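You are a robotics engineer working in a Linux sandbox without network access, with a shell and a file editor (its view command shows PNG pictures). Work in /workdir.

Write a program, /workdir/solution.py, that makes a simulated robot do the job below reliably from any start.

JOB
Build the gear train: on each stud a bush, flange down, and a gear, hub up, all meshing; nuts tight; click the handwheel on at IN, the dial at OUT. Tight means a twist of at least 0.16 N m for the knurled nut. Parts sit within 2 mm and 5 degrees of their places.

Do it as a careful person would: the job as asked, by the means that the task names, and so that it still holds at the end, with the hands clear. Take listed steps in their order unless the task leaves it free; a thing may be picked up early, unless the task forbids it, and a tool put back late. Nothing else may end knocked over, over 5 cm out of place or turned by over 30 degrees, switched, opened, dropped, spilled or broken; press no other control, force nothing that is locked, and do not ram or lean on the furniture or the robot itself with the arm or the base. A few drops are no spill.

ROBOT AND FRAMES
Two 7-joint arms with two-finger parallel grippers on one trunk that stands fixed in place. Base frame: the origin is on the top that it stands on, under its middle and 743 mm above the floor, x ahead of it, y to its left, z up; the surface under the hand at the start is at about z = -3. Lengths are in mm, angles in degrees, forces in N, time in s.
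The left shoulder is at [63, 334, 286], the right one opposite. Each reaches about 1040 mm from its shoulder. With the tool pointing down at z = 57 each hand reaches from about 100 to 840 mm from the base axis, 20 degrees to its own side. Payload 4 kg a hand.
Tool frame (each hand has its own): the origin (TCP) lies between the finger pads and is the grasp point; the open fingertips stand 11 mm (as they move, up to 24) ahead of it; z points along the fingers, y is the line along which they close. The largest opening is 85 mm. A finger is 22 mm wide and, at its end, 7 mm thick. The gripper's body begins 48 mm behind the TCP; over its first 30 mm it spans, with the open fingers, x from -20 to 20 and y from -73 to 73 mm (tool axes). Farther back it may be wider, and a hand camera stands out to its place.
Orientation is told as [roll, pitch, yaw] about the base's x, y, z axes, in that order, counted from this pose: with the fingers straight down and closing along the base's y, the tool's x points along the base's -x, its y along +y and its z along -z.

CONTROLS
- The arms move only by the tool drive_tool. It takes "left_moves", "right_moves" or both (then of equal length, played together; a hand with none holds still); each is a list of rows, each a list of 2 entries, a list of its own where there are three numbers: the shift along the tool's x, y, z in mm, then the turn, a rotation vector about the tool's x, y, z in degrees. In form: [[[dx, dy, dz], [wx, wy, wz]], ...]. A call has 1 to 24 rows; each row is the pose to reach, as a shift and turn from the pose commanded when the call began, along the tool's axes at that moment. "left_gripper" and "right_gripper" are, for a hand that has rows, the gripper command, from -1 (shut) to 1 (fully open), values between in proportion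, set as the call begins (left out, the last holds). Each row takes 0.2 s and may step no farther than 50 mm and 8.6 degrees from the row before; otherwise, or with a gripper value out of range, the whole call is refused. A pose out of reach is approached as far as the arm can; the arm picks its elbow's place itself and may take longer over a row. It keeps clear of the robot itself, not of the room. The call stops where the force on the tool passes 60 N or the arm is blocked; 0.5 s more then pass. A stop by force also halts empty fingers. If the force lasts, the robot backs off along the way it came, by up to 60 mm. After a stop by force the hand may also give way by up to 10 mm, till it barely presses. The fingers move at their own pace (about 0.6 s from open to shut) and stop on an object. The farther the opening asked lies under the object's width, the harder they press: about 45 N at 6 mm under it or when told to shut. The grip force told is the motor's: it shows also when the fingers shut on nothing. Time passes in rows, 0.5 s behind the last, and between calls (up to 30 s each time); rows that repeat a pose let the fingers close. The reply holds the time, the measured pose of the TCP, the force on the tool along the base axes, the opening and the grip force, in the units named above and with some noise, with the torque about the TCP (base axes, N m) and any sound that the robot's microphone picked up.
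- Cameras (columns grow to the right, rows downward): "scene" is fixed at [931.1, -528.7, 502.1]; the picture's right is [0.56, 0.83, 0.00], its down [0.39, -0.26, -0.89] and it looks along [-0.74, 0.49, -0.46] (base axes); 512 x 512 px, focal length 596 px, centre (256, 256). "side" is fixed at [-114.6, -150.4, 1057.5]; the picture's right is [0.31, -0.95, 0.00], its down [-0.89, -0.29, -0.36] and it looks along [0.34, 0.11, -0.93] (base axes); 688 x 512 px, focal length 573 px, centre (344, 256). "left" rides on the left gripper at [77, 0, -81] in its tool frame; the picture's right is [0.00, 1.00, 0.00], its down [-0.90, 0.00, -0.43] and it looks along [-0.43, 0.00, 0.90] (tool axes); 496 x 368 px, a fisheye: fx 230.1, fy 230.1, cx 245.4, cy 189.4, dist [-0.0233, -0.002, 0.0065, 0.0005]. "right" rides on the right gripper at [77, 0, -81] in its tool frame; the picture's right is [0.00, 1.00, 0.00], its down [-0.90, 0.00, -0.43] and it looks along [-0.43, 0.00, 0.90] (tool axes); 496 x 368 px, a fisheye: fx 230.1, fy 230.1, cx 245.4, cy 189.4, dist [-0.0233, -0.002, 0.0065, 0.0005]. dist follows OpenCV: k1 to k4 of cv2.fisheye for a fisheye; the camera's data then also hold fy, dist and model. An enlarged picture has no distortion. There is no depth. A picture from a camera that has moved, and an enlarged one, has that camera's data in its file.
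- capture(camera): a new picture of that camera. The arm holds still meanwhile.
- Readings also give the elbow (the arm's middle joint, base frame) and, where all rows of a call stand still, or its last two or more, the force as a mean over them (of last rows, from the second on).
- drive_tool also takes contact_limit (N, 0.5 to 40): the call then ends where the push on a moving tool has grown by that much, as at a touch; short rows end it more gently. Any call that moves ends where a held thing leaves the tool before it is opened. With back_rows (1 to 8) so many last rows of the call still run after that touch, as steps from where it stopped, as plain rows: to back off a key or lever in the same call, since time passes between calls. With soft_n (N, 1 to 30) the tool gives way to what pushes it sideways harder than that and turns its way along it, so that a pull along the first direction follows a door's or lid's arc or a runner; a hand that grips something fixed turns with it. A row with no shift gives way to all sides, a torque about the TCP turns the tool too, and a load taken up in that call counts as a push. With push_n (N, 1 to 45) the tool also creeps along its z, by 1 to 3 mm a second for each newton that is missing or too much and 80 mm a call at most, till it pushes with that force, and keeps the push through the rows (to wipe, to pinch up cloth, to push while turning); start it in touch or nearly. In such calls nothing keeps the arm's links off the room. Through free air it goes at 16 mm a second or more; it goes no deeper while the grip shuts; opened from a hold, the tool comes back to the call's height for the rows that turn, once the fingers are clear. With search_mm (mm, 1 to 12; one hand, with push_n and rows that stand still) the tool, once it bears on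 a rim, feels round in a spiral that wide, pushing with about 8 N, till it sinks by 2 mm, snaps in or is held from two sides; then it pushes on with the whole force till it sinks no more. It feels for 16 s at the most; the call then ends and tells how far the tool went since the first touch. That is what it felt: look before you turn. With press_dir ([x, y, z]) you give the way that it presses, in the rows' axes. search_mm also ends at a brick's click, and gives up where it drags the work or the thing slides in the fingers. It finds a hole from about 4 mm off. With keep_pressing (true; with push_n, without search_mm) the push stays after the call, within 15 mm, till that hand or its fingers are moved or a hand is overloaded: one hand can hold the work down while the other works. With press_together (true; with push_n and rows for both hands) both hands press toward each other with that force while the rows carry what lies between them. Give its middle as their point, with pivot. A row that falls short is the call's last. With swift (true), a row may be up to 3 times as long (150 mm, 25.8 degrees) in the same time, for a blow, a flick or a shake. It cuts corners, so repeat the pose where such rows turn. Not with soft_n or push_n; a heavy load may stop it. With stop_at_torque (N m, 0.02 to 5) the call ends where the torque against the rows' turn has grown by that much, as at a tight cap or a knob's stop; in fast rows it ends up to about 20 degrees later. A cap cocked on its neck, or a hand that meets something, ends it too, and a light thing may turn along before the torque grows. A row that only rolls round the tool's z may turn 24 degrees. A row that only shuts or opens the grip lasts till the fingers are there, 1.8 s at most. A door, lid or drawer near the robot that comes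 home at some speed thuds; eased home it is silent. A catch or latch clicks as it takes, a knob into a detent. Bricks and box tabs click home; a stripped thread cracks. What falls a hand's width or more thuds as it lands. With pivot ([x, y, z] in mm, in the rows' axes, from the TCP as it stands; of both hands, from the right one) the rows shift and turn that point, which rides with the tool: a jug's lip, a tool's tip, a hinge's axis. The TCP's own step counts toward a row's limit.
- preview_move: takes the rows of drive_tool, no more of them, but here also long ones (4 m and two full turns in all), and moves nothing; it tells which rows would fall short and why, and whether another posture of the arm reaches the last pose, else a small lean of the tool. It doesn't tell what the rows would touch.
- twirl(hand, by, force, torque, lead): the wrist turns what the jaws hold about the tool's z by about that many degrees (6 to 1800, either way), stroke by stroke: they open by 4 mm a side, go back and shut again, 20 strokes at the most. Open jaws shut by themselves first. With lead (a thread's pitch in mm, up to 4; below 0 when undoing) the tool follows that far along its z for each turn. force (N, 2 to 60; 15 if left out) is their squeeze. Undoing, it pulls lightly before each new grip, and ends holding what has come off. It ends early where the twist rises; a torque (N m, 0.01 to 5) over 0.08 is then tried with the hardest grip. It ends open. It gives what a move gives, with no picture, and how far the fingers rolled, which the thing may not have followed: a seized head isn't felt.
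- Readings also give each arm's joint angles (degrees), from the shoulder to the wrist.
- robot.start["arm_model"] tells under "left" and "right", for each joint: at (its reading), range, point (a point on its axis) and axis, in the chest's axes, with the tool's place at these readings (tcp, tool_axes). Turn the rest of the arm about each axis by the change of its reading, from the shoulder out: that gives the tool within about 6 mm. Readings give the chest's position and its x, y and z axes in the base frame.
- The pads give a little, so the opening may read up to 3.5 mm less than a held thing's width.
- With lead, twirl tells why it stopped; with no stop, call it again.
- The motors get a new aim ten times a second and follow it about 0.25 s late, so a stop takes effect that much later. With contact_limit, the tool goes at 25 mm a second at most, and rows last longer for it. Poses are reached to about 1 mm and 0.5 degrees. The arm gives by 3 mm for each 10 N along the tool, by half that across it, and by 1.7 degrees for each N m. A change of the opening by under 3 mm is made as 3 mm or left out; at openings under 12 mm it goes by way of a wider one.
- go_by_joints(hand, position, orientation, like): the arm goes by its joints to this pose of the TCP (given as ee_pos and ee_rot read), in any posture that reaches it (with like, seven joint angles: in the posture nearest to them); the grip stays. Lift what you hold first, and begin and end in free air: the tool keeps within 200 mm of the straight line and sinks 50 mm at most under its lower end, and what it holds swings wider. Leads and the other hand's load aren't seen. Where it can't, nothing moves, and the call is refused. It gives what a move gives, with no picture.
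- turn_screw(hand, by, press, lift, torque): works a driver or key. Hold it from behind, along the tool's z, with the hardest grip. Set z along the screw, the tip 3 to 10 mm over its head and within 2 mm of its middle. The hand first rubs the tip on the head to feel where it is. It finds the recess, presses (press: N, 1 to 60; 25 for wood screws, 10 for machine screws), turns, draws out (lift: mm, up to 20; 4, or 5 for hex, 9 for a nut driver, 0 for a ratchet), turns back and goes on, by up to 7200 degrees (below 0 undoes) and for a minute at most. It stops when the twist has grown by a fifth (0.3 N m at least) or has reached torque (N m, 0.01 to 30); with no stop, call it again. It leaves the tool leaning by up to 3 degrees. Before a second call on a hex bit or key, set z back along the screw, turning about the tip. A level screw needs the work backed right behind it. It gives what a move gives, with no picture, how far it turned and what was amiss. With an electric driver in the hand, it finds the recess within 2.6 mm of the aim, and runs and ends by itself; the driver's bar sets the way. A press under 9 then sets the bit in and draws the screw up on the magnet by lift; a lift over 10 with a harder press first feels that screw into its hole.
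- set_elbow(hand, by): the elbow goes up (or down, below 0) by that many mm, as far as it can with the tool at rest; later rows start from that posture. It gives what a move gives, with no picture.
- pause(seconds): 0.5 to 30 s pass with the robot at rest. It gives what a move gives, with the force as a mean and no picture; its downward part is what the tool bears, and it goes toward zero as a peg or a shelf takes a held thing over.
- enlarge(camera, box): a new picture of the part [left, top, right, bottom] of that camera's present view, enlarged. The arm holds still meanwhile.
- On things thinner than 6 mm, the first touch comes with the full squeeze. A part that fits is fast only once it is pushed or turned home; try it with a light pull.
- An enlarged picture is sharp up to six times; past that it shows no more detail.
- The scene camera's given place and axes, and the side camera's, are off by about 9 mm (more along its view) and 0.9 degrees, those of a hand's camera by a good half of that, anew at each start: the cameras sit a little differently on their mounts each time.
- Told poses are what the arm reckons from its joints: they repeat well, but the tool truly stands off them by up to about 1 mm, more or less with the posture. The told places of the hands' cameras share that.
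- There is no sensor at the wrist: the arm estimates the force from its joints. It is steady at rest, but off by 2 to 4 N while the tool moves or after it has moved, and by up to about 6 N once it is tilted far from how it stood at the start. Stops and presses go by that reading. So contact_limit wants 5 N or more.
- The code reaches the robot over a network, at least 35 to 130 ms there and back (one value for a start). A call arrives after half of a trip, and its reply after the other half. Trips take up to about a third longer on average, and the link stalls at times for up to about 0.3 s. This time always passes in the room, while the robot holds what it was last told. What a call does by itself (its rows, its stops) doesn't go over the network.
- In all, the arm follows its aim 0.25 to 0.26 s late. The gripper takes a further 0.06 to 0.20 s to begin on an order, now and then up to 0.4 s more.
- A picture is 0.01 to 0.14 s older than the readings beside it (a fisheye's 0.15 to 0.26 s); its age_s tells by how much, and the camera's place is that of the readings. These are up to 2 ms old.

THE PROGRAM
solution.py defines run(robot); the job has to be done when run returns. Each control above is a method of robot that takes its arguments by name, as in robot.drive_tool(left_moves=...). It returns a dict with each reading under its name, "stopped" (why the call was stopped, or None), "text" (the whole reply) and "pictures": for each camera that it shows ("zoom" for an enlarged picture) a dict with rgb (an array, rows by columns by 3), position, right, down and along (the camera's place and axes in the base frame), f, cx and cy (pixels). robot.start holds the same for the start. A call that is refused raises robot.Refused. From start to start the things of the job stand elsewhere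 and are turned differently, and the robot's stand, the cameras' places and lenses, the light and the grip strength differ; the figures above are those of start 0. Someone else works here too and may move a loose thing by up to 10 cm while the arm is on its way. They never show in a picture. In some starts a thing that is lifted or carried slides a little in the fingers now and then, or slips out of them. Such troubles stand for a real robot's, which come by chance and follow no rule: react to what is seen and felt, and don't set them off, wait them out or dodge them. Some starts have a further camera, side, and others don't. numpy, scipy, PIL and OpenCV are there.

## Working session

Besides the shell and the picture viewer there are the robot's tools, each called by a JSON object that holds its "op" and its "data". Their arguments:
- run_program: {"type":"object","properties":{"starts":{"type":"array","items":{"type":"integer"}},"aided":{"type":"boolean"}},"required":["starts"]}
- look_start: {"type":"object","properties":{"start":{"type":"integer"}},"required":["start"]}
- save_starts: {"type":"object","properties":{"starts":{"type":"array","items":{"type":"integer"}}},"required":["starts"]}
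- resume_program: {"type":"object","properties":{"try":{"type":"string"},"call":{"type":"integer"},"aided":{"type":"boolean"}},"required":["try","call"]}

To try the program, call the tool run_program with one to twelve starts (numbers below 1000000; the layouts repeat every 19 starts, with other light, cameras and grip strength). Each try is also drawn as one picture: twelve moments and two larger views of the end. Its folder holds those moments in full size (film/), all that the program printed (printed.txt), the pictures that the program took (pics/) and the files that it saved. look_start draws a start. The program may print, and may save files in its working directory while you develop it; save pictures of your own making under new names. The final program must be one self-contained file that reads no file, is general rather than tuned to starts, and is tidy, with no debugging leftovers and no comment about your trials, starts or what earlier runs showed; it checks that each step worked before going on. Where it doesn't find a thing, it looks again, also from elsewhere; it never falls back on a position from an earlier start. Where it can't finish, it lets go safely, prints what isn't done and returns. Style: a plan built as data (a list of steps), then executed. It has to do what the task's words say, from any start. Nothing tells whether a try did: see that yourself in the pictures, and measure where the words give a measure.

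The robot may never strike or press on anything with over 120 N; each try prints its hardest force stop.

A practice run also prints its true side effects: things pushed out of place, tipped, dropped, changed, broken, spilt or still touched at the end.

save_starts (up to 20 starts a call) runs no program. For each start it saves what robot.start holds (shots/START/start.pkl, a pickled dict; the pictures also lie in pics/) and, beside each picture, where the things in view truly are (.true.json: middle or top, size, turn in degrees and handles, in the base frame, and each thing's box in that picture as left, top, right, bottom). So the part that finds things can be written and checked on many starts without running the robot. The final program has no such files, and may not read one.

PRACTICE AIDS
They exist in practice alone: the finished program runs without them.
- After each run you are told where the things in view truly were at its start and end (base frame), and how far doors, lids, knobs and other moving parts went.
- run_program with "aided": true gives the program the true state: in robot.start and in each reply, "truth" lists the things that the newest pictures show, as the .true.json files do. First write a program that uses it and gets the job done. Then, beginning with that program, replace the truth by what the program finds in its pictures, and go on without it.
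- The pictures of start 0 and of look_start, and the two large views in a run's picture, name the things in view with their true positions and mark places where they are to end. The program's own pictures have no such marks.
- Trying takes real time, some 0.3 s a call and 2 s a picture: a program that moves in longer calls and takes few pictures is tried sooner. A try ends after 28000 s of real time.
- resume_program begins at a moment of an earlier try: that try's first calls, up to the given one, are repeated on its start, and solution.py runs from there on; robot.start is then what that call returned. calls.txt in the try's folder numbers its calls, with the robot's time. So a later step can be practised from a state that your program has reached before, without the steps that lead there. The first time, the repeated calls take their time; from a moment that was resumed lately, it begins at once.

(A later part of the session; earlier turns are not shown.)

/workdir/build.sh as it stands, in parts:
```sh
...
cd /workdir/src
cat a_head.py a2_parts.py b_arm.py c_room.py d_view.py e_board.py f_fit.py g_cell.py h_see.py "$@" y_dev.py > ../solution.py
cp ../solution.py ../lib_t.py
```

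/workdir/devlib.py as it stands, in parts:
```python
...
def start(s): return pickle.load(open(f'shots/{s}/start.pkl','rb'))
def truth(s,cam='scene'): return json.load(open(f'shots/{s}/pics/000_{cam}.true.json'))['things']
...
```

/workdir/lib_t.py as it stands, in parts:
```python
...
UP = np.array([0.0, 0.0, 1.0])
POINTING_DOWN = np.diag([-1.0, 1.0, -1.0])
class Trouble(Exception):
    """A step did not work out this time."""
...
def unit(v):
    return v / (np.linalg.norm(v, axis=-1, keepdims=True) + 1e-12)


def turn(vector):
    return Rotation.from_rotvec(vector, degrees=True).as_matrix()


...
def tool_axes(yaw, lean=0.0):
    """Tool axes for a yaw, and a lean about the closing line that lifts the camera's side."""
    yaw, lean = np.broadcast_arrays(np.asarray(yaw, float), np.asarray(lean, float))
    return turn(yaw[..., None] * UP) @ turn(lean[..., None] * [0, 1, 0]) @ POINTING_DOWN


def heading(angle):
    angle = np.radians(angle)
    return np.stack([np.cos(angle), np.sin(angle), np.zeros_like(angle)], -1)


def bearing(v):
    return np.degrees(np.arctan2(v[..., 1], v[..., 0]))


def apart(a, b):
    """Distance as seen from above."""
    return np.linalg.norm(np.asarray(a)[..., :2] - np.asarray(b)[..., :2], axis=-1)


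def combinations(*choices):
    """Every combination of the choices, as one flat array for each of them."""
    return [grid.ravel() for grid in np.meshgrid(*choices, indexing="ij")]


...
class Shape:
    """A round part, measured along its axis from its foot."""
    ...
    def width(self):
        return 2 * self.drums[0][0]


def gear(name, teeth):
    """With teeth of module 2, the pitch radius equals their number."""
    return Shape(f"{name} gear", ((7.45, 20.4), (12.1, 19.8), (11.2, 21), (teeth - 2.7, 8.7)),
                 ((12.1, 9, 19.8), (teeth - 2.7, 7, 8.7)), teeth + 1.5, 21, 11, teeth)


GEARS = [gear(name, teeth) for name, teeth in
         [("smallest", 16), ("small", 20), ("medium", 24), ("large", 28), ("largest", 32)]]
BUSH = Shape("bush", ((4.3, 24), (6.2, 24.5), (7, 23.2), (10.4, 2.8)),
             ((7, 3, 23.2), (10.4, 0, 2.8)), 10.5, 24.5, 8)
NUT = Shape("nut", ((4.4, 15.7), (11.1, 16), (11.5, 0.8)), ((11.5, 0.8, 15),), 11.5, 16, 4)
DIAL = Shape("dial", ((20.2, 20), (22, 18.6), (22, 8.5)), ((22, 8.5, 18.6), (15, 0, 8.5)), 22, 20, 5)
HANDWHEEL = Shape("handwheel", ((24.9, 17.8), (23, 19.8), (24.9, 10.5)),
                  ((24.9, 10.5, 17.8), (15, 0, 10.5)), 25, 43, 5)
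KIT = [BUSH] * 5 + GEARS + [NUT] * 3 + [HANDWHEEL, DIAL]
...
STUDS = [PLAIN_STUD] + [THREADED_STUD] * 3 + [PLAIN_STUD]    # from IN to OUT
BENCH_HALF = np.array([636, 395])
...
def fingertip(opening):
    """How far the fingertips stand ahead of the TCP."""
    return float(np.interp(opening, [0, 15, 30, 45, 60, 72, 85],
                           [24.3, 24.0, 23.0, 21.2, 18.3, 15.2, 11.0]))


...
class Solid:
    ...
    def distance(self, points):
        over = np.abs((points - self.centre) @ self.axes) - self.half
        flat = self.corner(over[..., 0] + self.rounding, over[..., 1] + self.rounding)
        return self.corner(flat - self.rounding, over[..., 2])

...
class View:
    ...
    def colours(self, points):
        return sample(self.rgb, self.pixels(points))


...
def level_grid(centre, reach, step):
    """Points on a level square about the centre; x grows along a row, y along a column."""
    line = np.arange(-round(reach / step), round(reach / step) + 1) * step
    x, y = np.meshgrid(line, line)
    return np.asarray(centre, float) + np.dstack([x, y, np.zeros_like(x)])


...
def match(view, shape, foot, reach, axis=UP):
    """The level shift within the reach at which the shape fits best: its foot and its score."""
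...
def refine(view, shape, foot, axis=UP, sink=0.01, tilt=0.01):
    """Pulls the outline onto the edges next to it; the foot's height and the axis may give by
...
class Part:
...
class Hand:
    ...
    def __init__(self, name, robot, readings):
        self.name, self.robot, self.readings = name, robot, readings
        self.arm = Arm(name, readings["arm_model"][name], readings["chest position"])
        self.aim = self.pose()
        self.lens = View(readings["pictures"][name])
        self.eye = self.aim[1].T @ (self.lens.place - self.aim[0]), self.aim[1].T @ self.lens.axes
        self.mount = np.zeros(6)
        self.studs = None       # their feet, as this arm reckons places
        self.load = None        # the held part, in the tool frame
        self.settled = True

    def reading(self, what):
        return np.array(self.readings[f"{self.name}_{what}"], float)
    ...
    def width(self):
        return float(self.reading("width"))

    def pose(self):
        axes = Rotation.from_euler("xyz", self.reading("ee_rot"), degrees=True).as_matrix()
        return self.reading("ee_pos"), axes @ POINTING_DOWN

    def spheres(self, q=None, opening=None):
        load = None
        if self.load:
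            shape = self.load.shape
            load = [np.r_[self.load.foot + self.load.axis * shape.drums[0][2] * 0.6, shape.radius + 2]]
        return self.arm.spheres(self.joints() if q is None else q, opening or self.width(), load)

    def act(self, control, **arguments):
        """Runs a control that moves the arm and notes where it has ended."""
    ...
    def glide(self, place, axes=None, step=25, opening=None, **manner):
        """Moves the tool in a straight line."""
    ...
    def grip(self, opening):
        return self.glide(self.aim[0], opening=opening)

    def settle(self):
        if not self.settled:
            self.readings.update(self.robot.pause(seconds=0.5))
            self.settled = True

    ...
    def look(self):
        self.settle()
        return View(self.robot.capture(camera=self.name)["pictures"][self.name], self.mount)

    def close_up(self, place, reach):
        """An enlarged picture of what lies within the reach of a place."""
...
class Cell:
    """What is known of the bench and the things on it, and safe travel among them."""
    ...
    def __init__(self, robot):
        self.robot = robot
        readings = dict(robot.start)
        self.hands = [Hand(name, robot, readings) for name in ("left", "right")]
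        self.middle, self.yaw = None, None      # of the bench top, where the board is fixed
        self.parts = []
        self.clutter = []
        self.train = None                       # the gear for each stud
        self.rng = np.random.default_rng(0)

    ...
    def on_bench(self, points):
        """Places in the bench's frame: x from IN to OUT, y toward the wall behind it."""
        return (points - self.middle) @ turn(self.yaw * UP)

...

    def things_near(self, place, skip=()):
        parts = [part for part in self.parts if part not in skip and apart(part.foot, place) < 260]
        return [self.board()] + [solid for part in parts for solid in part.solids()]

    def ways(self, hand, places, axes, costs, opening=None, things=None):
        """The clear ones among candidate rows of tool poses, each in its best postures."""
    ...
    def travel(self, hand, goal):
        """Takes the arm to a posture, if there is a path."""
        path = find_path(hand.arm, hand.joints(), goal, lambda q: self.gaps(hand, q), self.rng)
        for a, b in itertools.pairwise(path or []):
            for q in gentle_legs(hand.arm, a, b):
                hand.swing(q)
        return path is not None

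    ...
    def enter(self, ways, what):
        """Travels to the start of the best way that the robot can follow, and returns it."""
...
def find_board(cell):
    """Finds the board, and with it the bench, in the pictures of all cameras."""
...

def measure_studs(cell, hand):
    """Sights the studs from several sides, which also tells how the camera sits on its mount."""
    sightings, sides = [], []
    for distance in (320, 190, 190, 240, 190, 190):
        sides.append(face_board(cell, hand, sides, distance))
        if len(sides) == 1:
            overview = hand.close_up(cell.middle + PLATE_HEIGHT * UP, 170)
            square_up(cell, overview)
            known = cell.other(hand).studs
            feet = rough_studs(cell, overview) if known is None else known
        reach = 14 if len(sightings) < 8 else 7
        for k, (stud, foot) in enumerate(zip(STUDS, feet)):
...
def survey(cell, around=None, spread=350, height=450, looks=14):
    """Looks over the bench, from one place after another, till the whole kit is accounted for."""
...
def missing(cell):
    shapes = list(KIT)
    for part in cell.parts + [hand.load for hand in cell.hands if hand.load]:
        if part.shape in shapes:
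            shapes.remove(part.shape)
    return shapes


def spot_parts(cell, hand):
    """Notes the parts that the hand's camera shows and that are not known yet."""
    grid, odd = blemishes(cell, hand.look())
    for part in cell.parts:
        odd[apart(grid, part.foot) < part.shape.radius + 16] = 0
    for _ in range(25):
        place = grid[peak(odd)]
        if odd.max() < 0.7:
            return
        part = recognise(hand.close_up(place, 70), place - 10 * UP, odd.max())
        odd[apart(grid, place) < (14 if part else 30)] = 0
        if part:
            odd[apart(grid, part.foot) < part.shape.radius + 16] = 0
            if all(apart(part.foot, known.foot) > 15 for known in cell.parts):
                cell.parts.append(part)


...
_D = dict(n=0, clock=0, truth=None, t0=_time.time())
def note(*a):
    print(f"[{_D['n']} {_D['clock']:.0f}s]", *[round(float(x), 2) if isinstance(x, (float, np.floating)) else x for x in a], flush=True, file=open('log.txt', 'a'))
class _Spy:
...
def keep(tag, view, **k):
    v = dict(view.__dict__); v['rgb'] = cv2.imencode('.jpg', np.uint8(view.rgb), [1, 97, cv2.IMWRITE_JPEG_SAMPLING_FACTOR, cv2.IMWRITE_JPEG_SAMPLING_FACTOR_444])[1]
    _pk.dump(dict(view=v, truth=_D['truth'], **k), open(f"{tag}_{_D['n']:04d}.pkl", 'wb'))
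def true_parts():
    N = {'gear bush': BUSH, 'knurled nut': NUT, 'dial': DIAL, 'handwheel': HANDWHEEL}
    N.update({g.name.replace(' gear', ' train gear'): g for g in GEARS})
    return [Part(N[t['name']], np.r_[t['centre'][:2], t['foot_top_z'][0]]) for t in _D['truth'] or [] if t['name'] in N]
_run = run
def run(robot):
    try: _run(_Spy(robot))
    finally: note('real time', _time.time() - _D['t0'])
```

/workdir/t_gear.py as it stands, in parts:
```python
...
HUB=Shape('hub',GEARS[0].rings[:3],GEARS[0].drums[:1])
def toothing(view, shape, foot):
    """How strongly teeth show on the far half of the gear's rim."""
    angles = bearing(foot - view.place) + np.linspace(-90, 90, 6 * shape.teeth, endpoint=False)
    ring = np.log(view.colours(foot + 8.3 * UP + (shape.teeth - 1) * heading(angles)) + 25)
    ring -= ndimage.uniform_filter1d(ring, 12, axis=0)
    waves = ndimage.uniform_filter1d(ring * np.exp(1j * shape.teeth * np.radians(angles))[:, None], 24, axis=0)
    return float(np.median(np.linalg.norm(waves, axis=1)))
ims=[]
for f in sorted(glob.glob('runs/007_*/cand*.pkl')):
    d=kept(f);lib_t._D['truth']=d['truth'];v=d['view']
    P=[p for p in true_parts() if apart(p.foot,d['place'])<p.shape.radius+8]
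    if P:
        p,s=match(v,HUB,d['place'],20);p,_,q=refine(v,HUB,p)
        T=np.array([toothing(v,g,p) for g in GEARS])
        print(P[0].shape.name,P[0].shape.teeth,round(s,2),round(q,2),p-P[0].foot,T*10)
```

```bash
cd /workdir && python - <<'E'
import re
p='src/a2_parts.py';s=open(p).read()
s=s.replace('''def gear(name, teeth):
    """With teeth of module 2, the pitch radius equals their number."""
    return Shape(f"{name} gear", ((7.45, 20.4), (12.1, 19.8), (11.2, 21), (teeth - 2.7, 8.7)),
                 ((12.1, 9, 19.8), (teeth - 2.7, 7, 8.7)), teeth + 1.5, 21, 11, teeth)


GEARS = [gear(name, teeth) for name, teeth in
         [("smallest", 16), ("small", 20), ("medium", 24), ("large", 28), ("largest", 32)]]
''','''# With teeth of module 2, a gear's pitch radius equals their number. All have the same hub.
GEARS = [Shape(f"{name} gear", ((7.45, 20.4), (12.1, 19.8), (11.2, 21)), ((12.1, 9, 19.8),),
               teeth + 1.5, 21, 11, teeth) for name, teeth in
         [("smallest", 16), ("small", 20), ("medium", 24), ("large", 28), ("largest", 32)]]
''')
open(p,'w').write(s)
p='src/h_see.py';s=open(p).read()
s=s.replace("recognise(hand.close_up(place, 70), place - 10 * UP, odd.max())","recognise(hand.close_up(place, 70), place - 10 * UP, 24)")
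s=s.replace("if odd.max() < 0.7:","if odd.max() < 0.9:")
s=s.replace('''def spot_parts(cell, hand):''','''def toothing(view, shape, foot):
    """How strongly teeth show where this gear would have the far half of its rim."""
    angles = bearing(foot - view.place) + np.linspace(-90, 90, 6 * shape.teeth, endpoint=False)
    rim = np.log(view.colours(foot + 8.3 * UP + (shape.teeth - 1) * heading(angles)) + 25)
    rim -= ndimage.uniform_filter1d(rim, 12, axis=0)
    beat = np.exp(1j * shape.teeth * np.radians(angles))[:, None]
    return np.median(np.linalg.norm(ndimage.uniform_filter1d(rim * beat, 24, axis=0), axis=1))


def recognise(view, place, reach):
    """The part that stands within the reach of a place, if any."""
    kinds = [BUSH, GEARS[0], NUT, HANDWHEEL, DIAL]
    fits = [match(view, shape, place, reach) for shape in kinds]
    shape, (foot, score) = max(zip(kinds, fits), key=lambda pair: pair[1][1])
    foot, _, share = refine(view, shape, foot)
    if shape.teeth:
        shape = max(GEARS, key=lambda gear: toothing(view, gear, foot))
    note("recognise", shape.name, foot, np.array([f[1] for f in fits]), share); keep("cand", view, place=place, foot=foot)
    return Part(shape, foot) if score > 0.5 and score + share > 1.05 else None


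def spot_parts(cell, hand):''')
open(p,'w').write(s)
E
cat > src/i_work.py <<'E'
# ---------------------------------------------------------------- taking and putting down

def righting(axis):
    """The least turn that makes an axis point up."""
    hinge = np.cross(axis, UP)
    return turn(unit(hinge) * np.degrees(np.arctan2(np.linalg.norm(hinge), axis[2])))


def lifted(cell, places):
    """The places, raised to where the arms travel."""
    return np.maximum(places, [-np.inf, -np.inf, cell.middle[2] + cell.CRUISE + 65])


def grips(cell, part, hands):
    """Ways to take a part: from free air, by way of a look, to the grip."""
    shape = part.shape
    yaws, leans = combinations(np.arange(0, 360, 15), [0, 15, -15, 30, -30, 45, 60])
    axes = tool_axes(yaws, leans)
    edge = -np.clip(0.3 * leans, -6, 6)
    height = shape.grip_height + (11 - np.abs(edge)) * np.abs(heading(leans)[:, 1])
    tip = part.foot + height[:, None] * part.axis - edge[:, None] * axes[:, :, 0]
    places = tip[:, None] - (fingertip(shape.width) + np.c_[[120, 55, 25, 0]]) * axes[:, None, :, 2]
    places[:, 0] = lifted(cell, places[:, 0])
    things = cell.things_near(part.foot, [part])
    costs = 250 * (leans != 0) + 2 * np.abs(leans)
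    return [way for hand in cell.hands
            for way in cell.ways(hand, places, axes, costs + 250 * (hand not in hands), shape.width + 20, things)]


def sight(cell, hand, part, reach):
    """Looks at a loose part again and tells how far it is from where it was thought to be."""
    shape = part.shape
    seen = recognise(hand.close_up(part.foot + 12 * UP, shape.radius + reach + 8), part.foot, reach)
    if not seen or seen.shape is not shape:
        cell.parts.remove(part)
        cell.last_seen = part.foot
        raise Trouble(f"the {shape.name} is not where it was")
    shift, part.foot = seen.foot - part.foot, seen.foot
    note("sight", shift)
    return shift


def check_load(cell, hand):
    """Measures how the held part sits in the fingers."""
    load = hand.load
    hand.settle()
    place, axes = hand.pose()
    foot, axis = place + axes @ load.foot, axes @ load.axis
    if abs(hand.width() - load.shape.width + 1.5) > 4:
        hand.load, cell.last_seen = None, foot
        raise Trouble(f"the {load.shape.name} is not in the fingers")
    view = hand.close_up(foot + 14 * axis, load.shape.width / 2 + 16)
    foot, score = match(view, load.shape, foot, 4, axis)
    foot, axis, share = refine(view, load.shape, foot, axis)
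    f2, a2, s2 = refine(view, load.shape, foot, axis, 3, 5); note("load", load.shape.name, hand.width(), load.foot, (foot - place) @ axes, score, share, "free", (f2 - place) @ axes, a2 @ axes, s2, "true", true_load(hand)); keep("load", view, foot=foot, axis=axis, pose=(place, axes), name=load.shape.name)
    load.foot, load.axis = (foot - place) @ axes, axis @ axes


def take(cell, part, hands):
    """Picks a part up, if that can be with one of these hands and from straight above."""
    shape = part.shape
    way = cell.enter(grips(cell, part, hands), f"take the {shape.name}")
    hand, axes = way.hand, way.axes[0]
    note("take", shape.name, hand.name, part.foot, "lean", np.degrees(np.arccos(-axes[2, 2])), way.cost)
    hand.glide(way.places[1], axes, opening=shape.width + 20)
    hand.way_out = [way.places[0]]
    places = way.places + sight(cell, hand, part, 10)
    hand.way_out = [places[1], places[0]]
    hand.glide(places[2])
    if hand.glide(places[3], step=5, contact_limit=10)["stopped"]:
        raise Trouble(f"the fingers met something beside the {shape.name}")
    shift = sight(cell, hand, part, 5)
    if np.linalg.norm(shift) > 2:
        hand.glide(places[3] + shift)
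    hand.grip(0)
    place, axes = hand.pose()
    cell.parts.remove(part)
    hand.load = Part(shape, (part.foot - place) @ axes, part.axis @ axes)
    check_load(cell, hand)
    hand.withdraw()
    return hand


def deliveries(cell, hand, load, feet, costs=0.0, stud=None):
    """Ways to stand a load upright, with its foot at one of these places."""
    index, yaws = combinations(np.arange(len(feet)), np.arange(0.0, 360, 15))
    axes = turn(yaws[:, None] * UP) @ righting(POINTING_DOWN @ load.axis) @ POINTING_DOWN
    places = (feet[index] - axes @ load.foot)[:, None] + np.c_[[60, 30, 0]] * UP
    places[:, 0] = lifted(cell, places[:, 0])
    things = cell.things_near(feet, [part for part in cell.parts if stud is not None and part.stud == stud])
    return cell.ways(hand, places, axes, np.broadcast_to(costs, len(feet))[index], load.shape.width + 12, things)


def let_go(cell, hand, stud=None):
    """Opens the fingers and notes where the part stands."""
    part = Part(hand.load.shape, hand.load_foot(), stud=stud)
    hand.grip(part.shape.width + 12)
    hand.load = None
    cell.parts.append(part)
    return part


def put_aside(cell, hand):
    """Stands the held part on a free spot of the bench that both hands reach well."""
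    load = hand.load
    spots = level_grid(np.r_[400, 0, cell.middle[2]], 240, 20).reshape(-1, 3)
    room = np.min([solid.distance(spots + 5 * UP) for solid in cell.things_near(spots)], 0)
    room = np.minimum(room, (BENCH_HALF - 40 - np.abs(cell.on_bench(spots)[:, :2])).min(1))
    costs = (np.max([np.abs(apart(spots, each.arm.shoulder) - 500) for each in cell.hands], 0)
             + 8 * (load.shape.radius + 50 - room).clip(0) + 5 * (220 - apart(spots, UP)).clip(0))
    best = np.argsort(costs)[:6]
    way = cell.enter(deliveries(cell, hand, load, spots[best], costs[best]), f"put the {load.shape.name} down")
    check_load(cell, hand)
    hand.way_out = [way.places[0]]
    hand.glide(way.places[2] + 12 * UP, way.axes[2])
    hand.glide(way.places[2] - UP, step=2, contact_limit=6)
    let_go(cell, hand)
    hand.withdraw()


def fetch(cell, shape, stud, level):
    """Brings a part of this shape over a stud, held from straight above; returns the hand."""
    def to_stud(hand, load):
        return deliveries(cell, hand, load, hand.studs[[stud]] + level * UP, stud=stud)

    model = Part(shape, (fingertip(shape.width) + shape.grip_height) * UP, -UP)
    able = [hand for hand in cell.hands if to_stud(hand, model)]
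    for _ in range(3):
        hand = next((hand for hand in cell.hands if hand.load), None)
        if not hand:
            if missing(cell):
                survey(cell, cell.last_seen, 120, 330)
            loose = [part for part in cell.parts if part.shape is shape and part.stud is None]
            hand = take(cell, min(loose, key=lambda part: apart(part.foot, cell.middle)), able)
        if hand in able and hand.load.axis[2] < -0.99:
            way = cell.enter(to_stud(hand, hand.load), f"stud {stud + 1}")
            hand.way_out = [way.places[0]]
            return hand
        put_aside(cell, hand)
    raise Trouble(f"no good grip on the {shape.name}")


# ---------------------------------------------------------------- fitting

def over_plate(hand):
    """How high the held part's foot is above the plate."""
    return hand.load_foot()[2] - hand.studs[0, 2]


def lower(hand, stud, level, **manner):
    """Moves the held part along a stud's axis till its foot is at a level above the plate."""
    axes = righting(hand.aim[1] @ hand.load.axis) @ hand.aim[1]
    reply = hand.glide(hand.studs[stud] + level * UP - axes @ hand.load.foot, axes, **manner)
    note("lower", level, hand.load_foot() - hand.studs[stud], hand.reading("contact_force"), hand.reading("wrist_torque"))
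    return reply


def line_up(cell, shape, stud, level, rim):
    """Fetches a part and holds it just over the rim that it has to pass."""
    hand = fetch(cell, shape, stud, level)
    lower(hand, stud, max(rim, STUDS[stud].height) + 10)
    check_load(cell, hand)
    lower(hand, stud, max(rim, STUDS[stud].height) + 3, step=4)
    return hand


def feel_in(hand, stud, force):
    reply = hand.glide(hand.aim[0], push_n=force, search_mm=3)
    note("search", reply["text"][:600], hand.load_foot() - hand.studs[stud])


def leave(cell, hand, stud):
    part = let_go(cell, hand, stud)
    hand.glide(hand.aim[0] + 40 * UP)
    view = hand.close_up(part.foot + 12 * UP, 45); keep("done", view, foot=part.foot, name=part.shape.name, stud=hand.studs[stud])
    note("left at", part.foot - hand.studs[stud], [(t["name"], t["centre"], t["foot_top_z"], t["tilt"]) for t in _D["truth"] or [] if apart(t["centre"], part.foot) < 12], hand.studs[stud])
    hand.withdraw()


def fit_bush(cell, stud):
    hand = line_up(cell, BUSH, stud, 0, 0)
    lower(hand, stud, -1, step=2, contact_limit=10)
    if over_plate(hand) > 2:
        feel_in(hand, stud, 12)
        lower(hand, stud, -1, step=2, contact_limit=10)
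    leave(cell, hand, stud)


def fit_gear(cell, stud):
    hand = line_up(cell, cell.train[stud], stud, 3, 0)
    for _ in range(4):
        lower(hand, stud, 2, step=2, contact_limit=10)
        if over_plate(hand) < 5:
            break
        if over_plate(hand) > 16:
            feel_in(hand, stud, 10)
        else:
            hand.glide(hand.aim[0] + 4 * UP)
            hand.glide(hand.aim[0], turn(UP * 150 / hand.load.shape.teeth) @ hand.aim[1])
    leave(cell, hand, stud)


def fit_nut(cell, stud):
    hand = line_up(cell, NUT, stud, 24, 0)
    lower(hand, stud, 28, step=1, contact_limit=6)
    for _ in range(3):
        reply = hand.act("twirl", hand=hand.name, by=1800, torque=0.25, lead=1.25)
        note("twirl", reply["text"][:900], hand.load_foot() - hand.studs[stud], hand.reading("contact_force"))
        hand.look(); note(true_load(hand))
    leave(cell, hand, stud)


def click_on(cell, shape, stud):
    hand = line_up(cell, shape, stud, 14, 0)
    lower(hand, stud, 10, step=1.5, contact_limit=10)
    feel_in(hand, stud, 45)
    leave(cell, hand, stud)


E
cat > src/j_plan.py <<'E'
# ---------------------------------------------------------------- the plan

@dataclass
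class Step:
    what: str
    action: callable
    arguments: tuple = ()
    attempts: int = 4


PLAN = [
    Step("find the board", find_board),
    Step("measure the studs with the left hand", measure_studs, (0,)),
    Step("measure the studs with the right hand", measure_studs, (1,)),
    Step("choose a gear for each stud", choose_gears, attempts=1),
    Step("find the parts", survey),
    *(Step(f"bush on stud {stud + 1}", fit_bush, (stud,)) for stud in range(5)),
    *(Step(f"gear on stud {stud + 1}", fit_gear, (stud,)) for stud in range(5)),
    *(Step(f"nut tight on stud {stud + 1}", fit_nut, (stud,)) for stud in (1, 2, 3)),
    Step("handwheel on at IN", click_on, (HANDWHEEL, 0)),
    Step("dial on at OUT", click_on, (DIAL, 4)),
]


def carry_out(cell, step):
    """Tries a step till it has worked or its attempts are used up."""
    for _ in range(step.attempts):
        try:
            for hand in cell.hands:
                hand.withdraw()
            checkpoint(cell, step)
            step.action(cell, *step.arguments)
            return True
        except Trouble as trouble:
            print(f"{step.what}: {trouble}")
            note("TROUBLE", step.what, trouble)
    return False


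def run(robot):
    cell = Cell(robot)
    left = list(itertools.dropwhile(lambda step: carry_out(cell, step), resumed(cell, PLAN)))
    print("Not done: " + "; ".join(step.what for step in left) if left else "The gear train is built.")
E
python - <<'E'
p='/workdir/src/g_cell.py';s=open(p).read()
s=s.replace('''        self.settled = True

    def reading''','''        self.way_out = []       # places that lead back to free air
        self.settled = True

    def reading''')
s=s.replace('''    def spheres(self, q=None, opening=None):''','''    def load_foot(self):
        place, axes = self.pose()
        return place + axes @ self.load.foot

    def spheres(self, q=None, opening=None):''')
s=s.replace('''    def settle(self):''','''    def withdraw(self):
        while self.way_out:
            self.glide(self.way_out.pop(0))

    def settle(self):''')
s=s.replace("        self.clutter = []\n","        self.last_seen = None                   # where a part went missing\n")
s=s.replace('''    def things_near(self, place, skip=()):
        parts = [part for part in self.parts if part not in skip and apart(part.foot, place) < 260]''','''    def things_near(self, places, skip=()):
        parts = [part for part in self.parts if part not in skip and apart(part.foot, places).min() < 260]''')
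open(p,'w').write(s)
p='/workdir/src/h_see.py';s=open(p).read()
s=s.replace('''def measure_studs(cell, hand):''','''def measure_studs(cell, side):''').replace("    sightings, sides = [], []\n","    hand, sightings, sides = cell.hands[side], [], []\n")
open(p,'w').write(s)
p='/workdir/src/y_dev.py';s=open(p).read()
s=s.replace("_run = run",'''def true_load(hand):
    place, axes = hand.pose()
    T = [t for t in _D['truth'] or [] if np.linalg.norm(t['centre'] - place) < 45]
    return [(t['name'], (np.r_[t['centre'][:2], t['foot_top_z'][0]] - place) @ axes, t['tilt'], t['yaw']) for t in T]
def _part(p): return p and (KIT.index(p.shape), p.foot, p.axis, p.stud)
def _unpart(p): return p and Part(KIT[p[0]], *p[1:])
def checkpoint(cell, step):
    note('=====', step.what)
    d = dict(step=PLAN.index(step), cell={k: v for k, v in cell.__dict__.items() if k not in ('robot', 'hands', 'parts', 'train')},
             parts=[_part(p) for p in cell.parts], train=cell.train and [KIT.index(g) for g in cell.train],
             hands=[dict({k: v for k, v in h.__dict__.items() if k in ('mount', 'studs', 'aim')}, load=_part(h.load)) for h in cell.hands])
    _pk.dump(d, open(f"state_{_D['n']:04d}.pkl", 'wb'))
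def resumed(cell, plan):
    if not _STATE: return plan
    d = _STATE
    cell.__dict__.update(d['cell']); cell.parts = [_unpart(p) for p in d['parts']]; cell.train = d['train'] and [KIT[i] for i in d['train']]
    for h, e in zip(cell.hands, d['hands']): h.__dict__.update(e); h.load = _unpart(e['load'])
    return plan[d['step']:]
_STATE = None
#STATE
_run = run''')
s=s.replace('''    try: _run(_Spy(robot))''','''    spy = _Spy(robot)
    if _STATE:
        _D['n'] = _STATE['n']; spy.start = dict(robot.start, arm_model=_STATE['arm_model'])
        spy.start['pictures'] = {c: spy.capture(camera=c)['pictures'][c] for c in ('left', 'right')}
        spy.start.update({k: v for k, v in spy.pause(seconds=.5).items() if k != 'pictures'})
    _pk.dump(spy.start['arm_model'], open('arm_model.pkl', 'wb'))
    try: _run(spy)''')
open(p,'w').write(s)
E
cat > res.py <<'E'
# usage: res.py RUN CALL  -> embeds the saved state into solution.py
import sys,pickle,base64
r,n=sys.argv[1],int(sys.argv[2])
d=pickle.load(open(f'runs/{r}/state_{n:04d}.pkl','rb'));d['n']=n;d['arm_model']=pickle.load(open(f'runs/{r}/arm_model.pkl','rb'))
s=open('solution.py').read().replace('#STATE',f"import base64; _STATE = _pk.loads(base64.b64decode({base64.b64encode(pickle.dumps(d))!r}))")
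open('solution.py','w').write(s)
E
sed -i 's/h_see.py "\$@"/h_see.py i_work.py j_plan.py "$@"/' build.sh && ./build.sh && cat > t_reach.py <<'E'
from devlib import *
import lib_t,sys,time
from lib_t import *
lib_t.note=lambda *a:None
class Fake:
    def __init__(s,k): s.start=start(k)
    def capture(s,camera): return s.start
for k in map(int,sys.argv[1:]):
    cell=Cell(Fake(k)); find_board(cell)
    T={}
    for c in ('scene','side','left','right'):
        for t in truth(k,c): T[tuple(t['centre'])]=t
    lib_t._D['truth']=list(T.values()); cell.parts=true_parts(); cell.middle[2]=cell.parts[0].foot[2]
    out=[];t0=time.time()
    for p in cell.parts:
        W=grips(cell,p,cell.hands)
        if not W: out.append(f'NONE {p.shape.name} {p.foot[:2]}');continue
        w=min(W,key=lambda w:w.cost);lean=np.degrees(np.arcsin(w.axes[0][2,0]))
        if abs(lean)>1 or w.cost>150: out.append(f'{p.shape.name} {p.foot[:2]} lean {lean:.0f} cost {w.cost:.0f}')
    for x in (-95,-45,45,95):
      for sh,lv in ((BUSH,0),(HANDWHEEL if abs(x)>50 else NUT,14)):
        f=cell.middle+heading(cell.yaw)*x+(22+lv)*UP
        m=Part(sh,(fingertip(sh.width)+sh.grip_height)*UP,-UP)
        c=[min([w.cost for w in deliveries(cell,h,m,f[None])],default=999) for h in cell.hands]
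        if max(c)>150: out.append(f'STUD {sh.name} {f[:2]} {np.round(c)}')
    print(k,len(cell.parts),f'{time.time()-t0:.0f}s','; '.join(out),flush=True)
E
export OMP_NUM_THREADS=1; (python t_reach.py $(seq 0 18) > /tmp/a.txt 2>&1 & python t_reach.py $(seq 19 37) > /tmp/b.txt 2>&1; wait); cat /tmp/a.txt /tmp/b.txt
```

```text
0 15 13s nut [ 55. -73.] lean -15 cost 346; handwheel [-101.    2.] lean 60 cost 469
1 15 12s smallest gear [-113.   31.] lean -30 cost 380
2 15 13s bush [ 53. 249.] lean -30 cost 395
3 15 12s smallest gear [ 131. -393.] lean 45 cost 400; bush [153. 400.] lean -15 cost 366; STUD bush [161.72 124.64] [999.  70.]; STUD handwheel [161.72 124.64] [999.  42.]
4 15 12s smallest gear [803. 107.] lean -15 cost 329
5 15 11s small gear [193. 500.] lean 15 cost 345; largest gear [201. 400.] lean 15 cost 326; STUD bush [250. 265.] [999.  66.]; STUD handwheel [250. 265.] [999.  38.]; STUD bush [250. 215.] [999.  64.]; STUD nut [250. 215.] [999.  38.]
6 15 12s nut [ 90. -65.] lean -15 cost 355
7 15 10s bush [176. 353.] lean 0 cost 204; bush [109. 405.] lean 45 cost 414; nut [177. 413.] lean 15 cost 341; STUD bush [183.28 209.64] [999.  68.]; STUD handwheel [183.28 209.64] [999.  42.]; STUD bush [178.92 159.83] [999.  67.]; STUD nut [178.92 159.83] [999.  41.]
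8 15 13s 
9 15 12s bush [ 316. -264.] lean 15 cost 414
10 15 13s 
11 15 12s small gear [105. -16.] lean -15 cost 362
12 15 13s nut [ 92. -71.] lean -15 cost 345
13 15 14s 
14 15 15s 
15 15 13s handwheel [140. 257.] lean -15 cost 350
16 15 13s bush [126. 228.] lean -15 cost 328; largest gear [157. 451.] lean 15 cost 361; nut [169. 264.] lean 0 cost 204
17 15 14s 
18 15 13s large gear [  86. -212.] lean 0 cost 200
19 15 13s bush [152. 267.] lean 0 cost 217; nut [ 55. -73.] lean -15 cost 349; handwheel [-101.    2.] lean 60 cost 458
20 15 12s smallest gear [-113.   31.] lean -30 cost 380
21 15 12s smallest gear [ 738. -100.] lean -15 cost 320; large gear [717.  12.] lean -15 cost 322; medium gear [808. 117.] lean -15 cost 330
22 15 12s smallest gear [ 131. -393.] lean 45 cost 401; bush [153. 400.] lean -15 cost 364; STUD bush [161.72 129.64] [999.  69.]; STUD handwheel [161.72 129.64] [999.  41.]
23 15 12s bush [125. 248.] lean -15 cost 341; bush [98. 36.] lean -30 cost 361; STUD bush [ 240. -180.] [ 66. 999.]; STUD handwheel [ 240. -180.] [ 38. 189.]
24 15 12s 
25 15 12s nut [ 90. -65.] lean -15 cost 352
26 15 10s bush [176. 353.] lean 0 cost 188; bush [109. 405.] lean 45 cost 413; nut [177. 413.] lean 15 cost 339; STUD bush [173.28 214.64] [999.  67.]; STUD handwheel [173.28 214.64] [999.  49.]; STUD bush [168.92 164.83] [999.  66.]; STUD nut [168.92 164.83] [999.  41.]
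27 15 13s 
28 15 13s 
29 15 13s 
30 15 13s small gear [105. -16.] lean -15 cost 362
31 15 13s bush [  82. -218.] lean -15 cost 327
32 15 15s 
33 15 16s 
34 15 14s handwheel [140. 257.] lean -15 cost 350
35 15 13s largest gear [157. 451.] lean 15 cost 352
36 15 14s 
37 15 13s large gear [  86. -212.] lean -15 cost 324
```

{"op": "run_program", "data": {"starts": [10], "aided": true}}

```text
start 10: the program ran to its end; ended at 1578 s after 720 calls; force stops 0; side effects: none; picture: runs/008_start10/film.png
truly, at the start (base frame, mm): gear bush middle [541.0, 364.0, 6.0], turned 74.0 degrees; smallest train gear middle [244.0, -157.0, 4.0], turned -9.0 degrees; gear bush middle [558.0, 118.0, 6.0], turned 56.0 degrees; large train gear middle [62.0, -179.0, 4.0], turned -88.0 degrees; gear bush middle [544.0, 302.0, 6.0], turned -119.0 degrees; small train gear middle [367.0, 417.0, 4.0], turned 176.0 degrees; gear bush middle [135.0, 95.0, 6.0], turned 48.0 degrees; largest train gear middle [634.0, 523.0, 4.0], turned 4.0 degrees; gear bush middle [495.0, 146.0, 6.0], turned 23.0 degrees; medium train gear middle [222.0, 252.0, 4.0], turned -32.0 degrees; knurled nut middle [405.0, -76.0, 2.0], turned -168.0 degrees; knurled nut middle [387.0, -122.0, 2.0], turned -10.0 degrees; knurled nut middle [204.0, 185.0, 2.0], turned 115.0 degrees; handwheel middle [621.0, 82.0, 15.0], turned 29.0 degrees; dial middle [293.0, -111.0, 4.0], turned 41.0 degrees
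truly, at the end (base frame, mm): gear bush middle [299.0, 88.0, 30.0], turned 15.0 degrees; smallest train gear middle [411.0, 229.0, 31.0], turned 65.0 degrees; gear bush middle [401.0, 185.0, 30.0], turned 54.0 degrees; large train gear middle [401.0, 185.0, 44.0], turned 0.0 degrees; gear bush middle [349.0, 116.0, 30.0], turned -164.0 degrees; small train gear middle [356.0, 168.0, 41.0], turned 113.0 degrees; gear bush middle [356.0, 168.0, 30.0], turned 27.0 degrees; largest train gear middle [349.0, 116.0, 46.0], turned -44.0 degrees; gear bush middle [411.0, 229.0, 30.0], turned 26.0 degrees; medium train gear middle [300.0, 88.0, 31.0], turned -28.0 degrees; knurled nut middle [356.0, 167.0, 59.0], turned 5.0 degrees; knurled nut middle [349.0, 114.0, 64.0], turned -12.0 degrees; knurled nut middle [400.0, 182.0, 62.0], turned -46.0 degrees; handwheel middle [411.0, 229.0, 57.0], turned 62.0 degrees; dial middle [300.0, 88.0, 46.0], turned 40.0 degrees
gear on stud 1: the smallest gear is not in the fingers
solution.py:1105: RuntimeWarning: invalid value encountered in arccos
  note("take", shape.name, hand.name, part.foot, "lean", np.degrees(np.arccos(-axes[2, 2])), way.cost)
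The gear train is built.
```

```bash
cd /workdir; grep -v "recognise" runs/008_start10/log.txt | cut -c1-330 | head -120
```

```text
[0 0s] ===== find the board
[4 0s] ===== measure the studs with the left hand
[54 63s] calibrated [0.87 5.89 5.91] left [-6.04 -6.05  7.53 -0.59  0.04 -0.17] [411.49 229.44  15.3  401.51 186.11  15.3  356.51 168.    15.3  349.21 115.97  15.3  300.33  87.84  15.3 ] [44.47 48.51 52.53 56.4 ] 30 30 0.13 0.35
[54 63s] ===== measure the studs with the right hand
[107 126s] calibrated [0.95 4.51 4.74] right [-0.79  2.18  4.48  0.18  0.22 -0.61] [410.03 230.19  15.4  400.41 186.69  15.4  355.48 168.16  15.4  348.69 115.95  15.4  300.01  87.42  15.4 ] [44.56 48.6  52.66 56.42] 30 30 0.21 0.5
[107 126s] ===== choose a gear for each stud
[107 126s] ===== find the parts
[177 160s] ===== bush on stud 1
[179 170s] take bush left [495.75 148.94  -6.6 ] lean 0.0 40.12
[182 173s] sight [-0.61 -2.48 -0.  ]
[186 177s] sight [-0.42  0.05 -0.01]
[189 179s] load bush 14.0 [ 0.13  0.2  31.91] [ 0.08 -0.21 31.91] 0.76 0.58 free [ 0.04 -0.49 31.79] [ 0.    0.01 -1.  ] 0.6 true [('gear bush', array([ 0.41, -0.4 , 31.3 ]), 0, 22.0)]
[194 185s] lower 36 [ 0.23 -0.03 35.98] [-1.1  1.4 -0.7] [-0.37 -0.25 -0.03]
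[196 186s] load bush 14.0 [ 0.08 -0.21 31.91] [-0.59  0.03 31.92] 0.74 0.64 free [ 1.48 -0.44 28.62] [ 0.03  0.01 -1.  ] 0.52 true [('gear bush', array([-0.39,  0.2 , 32.  ]), 0, 22.0)]
[197 187s] lower 29 [-0.5  -0.32 28.88] [-2.1  0.9 -1.6] [-0.28 -0.39 -0.04]
[198 191s]    drive_tool {'stopped': "stopped in row 15 (left hand): the force on the tool changed by as much as was asked; the commanded pose now lies on the row's line, as far along as the tool got", 'stopped in row 15 (left hand)': "the force on the tool changed by as much as was asked; the commanded pose now lies on the row'
[198 191s] lower -1 [-0.8  -0.47  1.88] [-3.   0.1  1.7] [-0.4  -0.42 -0.07]
[202 194s] left at [-0.8  -0.47  1.88] [('gear bush', [411.0, 229.0, 30.0], [18.0, 42.0], 0)] [411.49 229.44  15.3 ]
[203 195s] ===== bush on stud 2
[205 199s] take bush left [560.25 121.27  -6.6 ] lean 0.0 39.34
[208 201s] sight [-1.71 -3.07 -0.  ]
[212 205s] sight [-0.56 -0.24 -0.  ]
[215 208s] load bush 14.0 [-0.81  0.23 32.01] [-0.85 -0.04 32.02] 0.75 0.61 free [-1.42 -0.08 32.84] [-0.01  0.01 -1.  ] 0.67 true [('gear bush', array([-0.79,  0.2 , 31.4 ]), 0, 56.0)]
[220 214s] lower 48.6 [-0.27 -0.17 47.88] [-2.2 -0.2 -1. ] [-0.14 -0.35  0.03]
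[222 215s] load bush 14.0 [-0.85 -0.04 32.02] [-0.73 -0.44 32.02] 0.7 0.61 free [ 0.81 -0.41 29.34] [ 0.03 -0.01 -1.  ] 0.51 true [('gear bush', array([-0.09, -0.  , 31.7 ]), 0, 56.0)]
[223 216s] lower 41.6 [-0.06  0.63 41.78] [-1.1  0.2 -0.5] [-0.05 -0.24 -0.03]
[224 221s]    drive_tool {'stopped': "stopped in row 22 (left hand): the force on the tool changed by as much as was asked; the commanded pose now lies on the row's line, as far along as the tool got", 'stopped in row 22 (left hand)': "the force on the tool changed by as much as was asked; the commanded pose now lies on the row'
[224 221s] lower -1 [-0.26  0.23  1.98] [-2.8  1.4  1.1] [-0.34 -0.42 -0.11]
[228 224s] left at [-0.26  0.23  1.98] [('gear bush', [401.0, 186.0, 30.0], [18.0, 42.0], 0)] [401.51 186.11  15.3 ]
[229 226s] ===== bush on stud 3
[231 230s] take bush right [136.3   92.72  -6.6 ] lean 0.0 47.07
[234 233s] sight [-2.21  1.78 -0.  ]
[238 236s] sight [-0.45  0.03  0.  ]
[241 239s] load bush 13.5 [-0.16  0.01 32.11] [-0.19 -0.38 32.1 ] 0.76 0.64 free [ 0.33 -0.39 31.13] [ 0.01  0.   -1.  ] 0.62 true [('gear bush', array([ 1.2 , -0.45, 31.5 ]), 0, 47.0)]
[248 252s] lower 48.6 [ 0.23 -0.34 48.9 ] [ 0.1 -0.9 -0.3] [ 0.14  0.11 -0.15]
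[250 254s] load bush 13.5 [-0.19 -0.38 32.1 ] [-1.62 -0.75 32.1 ] 0.7 0.55 free [-0.45 -0.72 30.81] [-0.01 -0.   -1.  ] 0.64 true [('gear bush', array([ 1.5, -0.2, 30.2]), 0, 30.0)]
[251 255s] lower 41.6 [ 0.28 -0.36 40.7 ] [-0.2 -1.4 -0.5] [ 0.27  0.08 -0.17]
[252 257s]    drive_tool {'stopped': "stopped in row 7 (right hand): the force on the tool changed by as much as was asked; the commanded pose now lies on the row's line, as far along as the tool got", 'stopped in row 7 (right hand)': "the force on the tool changed by as much as was asked; the commanded pose now lies on the row'
[252 257s] lower -1 [ 0.44 -0.07 36.7 ] [-0.8 -1.5  0.7] [0.22 0.15 0.04]
[253 261s]    drive_tool {'stopped': 'stopped in row 1 (right hand): it sank and bears again, or is held from two sides; the commanded pose is now the measured one', 'the right tool went since the first touch': [-2.7, 0.9, -36.7], 'stopped in row 1 (right hand)': 'it sank and bears again, or is held from two sides; the commanded
[253 261s] search clock: 261.3
left_ee_pos: [-170.3, 731.3, 225.2]
left_ee_rot: [0.1, -0.1, -37.3]
left_contact_force: [-0.5, 0.7, -0.5]
left_mean force: [-0.51, 0.69, -0.55]
left_wrist_torque: [-0.21, -0.2, -0.07]
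left_width: 25.5
left_grasp_force: 0.1
left_joint angles: [-118.1, 24.9, 3.0, 90.0, -1.5, 65.1, -21.3]
left_elbow: [-28.0, 484.2, 667.0]
right_ee_pos: [354.5, 168.2, 47.6]
right_ee_rot: [0.1, -0.2, 164.9]
right_contact_force: [-0.6, -0.8, 0.2]
right_mean force: [-1.8, -2.36, 4.56]
right_wrist_torque: [0.15, 0.02, -0.08]
right_width: 13.5
right_grasp_force: 45.8
right_joint angles: [59.1, 51.5, -0.1,  [-2.47  1.16  0.11]
[254 262s] lower -1 [-2.21  1.12  0.21] [-3.3 -0.7  1.9] [ 0.1   0.1  -0.14]
[258 265s] left at [-2.21  1.12  0.21] [('gear bush', [356.0, 168.0, 30.0], [18.0, 42.0], 0)] [355.48 168.16  15.4 ]
[259 266s] ===== bush on stud 4
[262 274s] take bush left [543.54 305.27  -6.6 ] lean 0.0 47.11
[265 276s] sight [ 0.64 -3.19 -0.  ]
[269 280s] sight [-0.42 -0.14 -0.  ]
[272 282s] load bush 14.0 [-0.44  0.26 31.71] [-0.58 -0.11 31.71] 0.78 0.62 free [-1.08 -0.11 32.5 ] [-0.01  0.   -1.  ] 0.66 true [('gear bush', array([-0.2,  0.2, 31.1]), 0, -119.0)]
[282 312s] lower 48.6 [-0.52 -0.19 48.18] [-2.   0.7 -2.6] [-0.14 -0.56 -0.14]
[284 313s] load bush 14.0 [-0.58 -0.11 31.71] [-0.22 -0.27 31.72] 0.7 0.6 free [ 0.42 -0.4  30.46] [ 0.02  0.   -1.  ] 0.54 true [('gear bush', array([ 0.28,  0.28, 31.3 ]), 0, -164.0)]
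[285 314s] lower 41.6 [-0.01 -0.47 40.98] [ 0.1 -0.6 -2. ] [-0.11 -0.09  0.02]
[286 320s]    drive_tool {'stopped': "stopped in row 22 (left hand): the force on the tool changed by as much as was asked; the commanded pose now lies on the row's line, as far along as the tool got", 'stopped in row 22 (left hand)': "the force on the tool changed by as much as was asked; the commanded pose now lies on the row'
[286 320s] lower -1 [-0.01  0.11  1.98] [-3.4  1.2 -0.8] [-0.35 -0.63 -0.04]
[290 323s] left at [-0.01  0.11  1.98] [('gear bush', [349.0, 116.0, 30.0], [18.0, 42.0], 0)] [349.21 115.97  15.3 ]
[291 324s] ===== bush on stud 5
[293 327s] take bush left [540.08 367.69  -6.6 ] lean 0.0 40.1
[296 329s] sight [ 1.45 -3.23 -0.  ]
[300 334s] sight [-0.48 -0.42 -0.  ]
[303 336s] load bush 13.5 [-0.55  0.57 32.01] [-0.56  0.16 32.01] 0.76 0.61 free [-1.03  0.18 32.7 ] [-0.  0. -1.] 0.66 true [('gear bush', array([-0.6,  0.5, 31.4]), 0, 74.0)]
[308 342s] lower 36 [-0.15 -0.59 36.08] [-1.5  2.7 -0.4] [-0.7  -0.43  0.01]
[310 343s] load bush 13.5 [-0.56  0.16 32.01] [-1.86 -0.32 32.01] 0.7 0.67 free [-0.58 -0.36 30.41] [ 0.01 -0.   -1.  ] 0.57 true [('gear bush', array([-0.51,  0.09, 30.9 ]), 0, 14.0)]
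[311 344s] lower 29 [-0.68 -0.62 28.99] [-0.8  1.   0.1] [-0.29 -0.16  0.  ]
[312 349s]    drive_tool {'stopped': "stopped in row 16 (left hand): the force on the tool changed by as much as was asked; the commanded pose now lies on the row's line, as far along as the tool got", 'stopped in row 16 (left hand)': "the force on the tool changed by as much as was asked; the commanded pose now lies on the row'
[312 349s] lower -1 [-0.83  1.61  0.69] [-2.7  4.5  1.3] [-0.35 -0.59  0.01]
[316 352s] left at [-0.83  1.61  0.69] [('gear bush', [300.0, 88.0, 30.0], [18.0, 42.0], 0)] [300.33  87.84  15.3 ]
[317 353s] ===== gear on stud 1
[319 357s] take smallest gear left [ 247.97 -157.93   -6.6 ] lean 0.0 40.45
[322 359s] sight [-3.67  0.48 -0.  ]
[326 363s] sight [ 0.13  0.17 -0.01]
[329 366s] load smallest gear 23.7 [-0.32 -0.39 34.21] [-0.4  -0.31 34.22] 0.84 0.88 free [-1.25 -0.3  35.11] [ 0.  0. -1.] 0.9 true [('smallest train gear', array([-0.6 ,  0.04, 33.6 ]), 0, -9.0)]
[330 367s]    drive_tool {'stopped': 'stopped in row 3 (left hand): the held thing left the tool; the commanded pose is now the measured one', 'stopped in row 3 (left hand)': 'the held thing left the tool; the commanded pose is now the measured one'}
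[336 374s] lower 36 [-0.16 -0.1  35.98] [-1.2  1.1  1.7] [-0.45 -0.36 -0.04]
[337 375s] TROUBLE gear on stud 1 the smallest gear is not in the fingers
[338 376s] ===== gear on stud 1
[378 404s] take smallest gear left [ 243.43 -156.67   -6.6 ] lean 0.0 39.6
[381 407s] sight [-0.51 -0.39 -0.  ]
[385 411s] sight [ 0.19 -0.25 -0.01]
[388 413s] load smallest gear 23.1 [ 0.03 -0.29 34.21] [ 0.   -0.36 34.22] 0.82 0.86 free [-1.03 -0.37 35.32] [ 0.01  0.   -1.  ] 0.88 true [('smallest train gear', array([ 1.14,  0.02, 33.6 ]), 0, -14.0)]
[395 423s] lower 36 [ 0.11  0.15 36.18] [-2.   0.2 -1.6] [-0.38 -0.43 -0.13]
[397 424s] load smallest gear 23.1 [ 0.   -0.36 34.22] [ 3.38 -0.28 34.22] 0.61 0.35 free [-1.58 -0.05 39.18] [ 0.05 -0.01 -1.  ] 0.58 true [('smallest train gear', array([ 0.75,  0.18, 39.  ]), 0, 60.0)]
[398 425s] lower 29 [-0.   -1.07 30.98] [-1.4 -2.3  1.5] [-0.16 -0.38 -0.13]
[399 426s]    drive_tool {'stopped': "stopped in row 5 (left hand): the force on the tool changed by as much as was asked; the commanded pose now lies on the row's line, as far along as the tool got", 'stopped in row 5 (left hand)': "the force on the tool changed by as much as was asked; the commanded pose now lies on the row's 
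[399 426s] lower 2 [ 0.28 -0.23 28.39] [-1.3  1.4 -2.3] [-0.5  -0.42 -0.15]
[400 438s]    drive_tool {'stopped': 'stopped in row 1 (left hand): it sank and bears again, or is held from two sides; the commanded pose is now the measured one', 'the left tool went since the first touch': [0.5, -1.0, -2.7], 'stopped in row 1 (left hand)': 'it sank and bears again, or is held from two sides; the commanded pos
[400 438s] search clock: 438.2
left_ee_pos: [413.5, 231.4, 73.5]
left_ee_rot: [1.1, 0.1, 75.1]
left_contact_force: [-2.0, 1.0, -1.2]
left_mean force: [-1.0, 1.3, 7.22]
left_wrist_torque: [-0.2, -0.2, -0.25]
left_width: 23.1
left_grasp_force: 45.4
left_joint angles: [15.0, 29.8, -0.4, 118.8, 0.1, 32.5, 89.5]
left_elbow: [263.0, 280.9, 650.9]
right_ee_pos: [-268.8, -3.9, 225.6]
right_ee_rot: [-0.1, 0.0, -118.9]
right_contact_force: [-0.5, -0.8, -1.6]
right_mean force: [-0.55, -0.82, -1.56]
right_wrist_torque: [0.28, 0.22, -0.19]
right_width: 26.5
right_grasp_force: 0.0
right_joint angles: [133.1, 25.1, -2.9, 89.8 [ 0.75 -1.27 23.98]
[401 440s]    drive_tool {'stopped': "stopped in row 4 (left hand): the force on the tool changed by as much as was asked; the commanded pose now lies on the row's line, as far along as the tool got", 'stopped in row 4 (left hand)': "the force on the tool changed by as much as was asked; the commanded pose now lies on the row's 
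```

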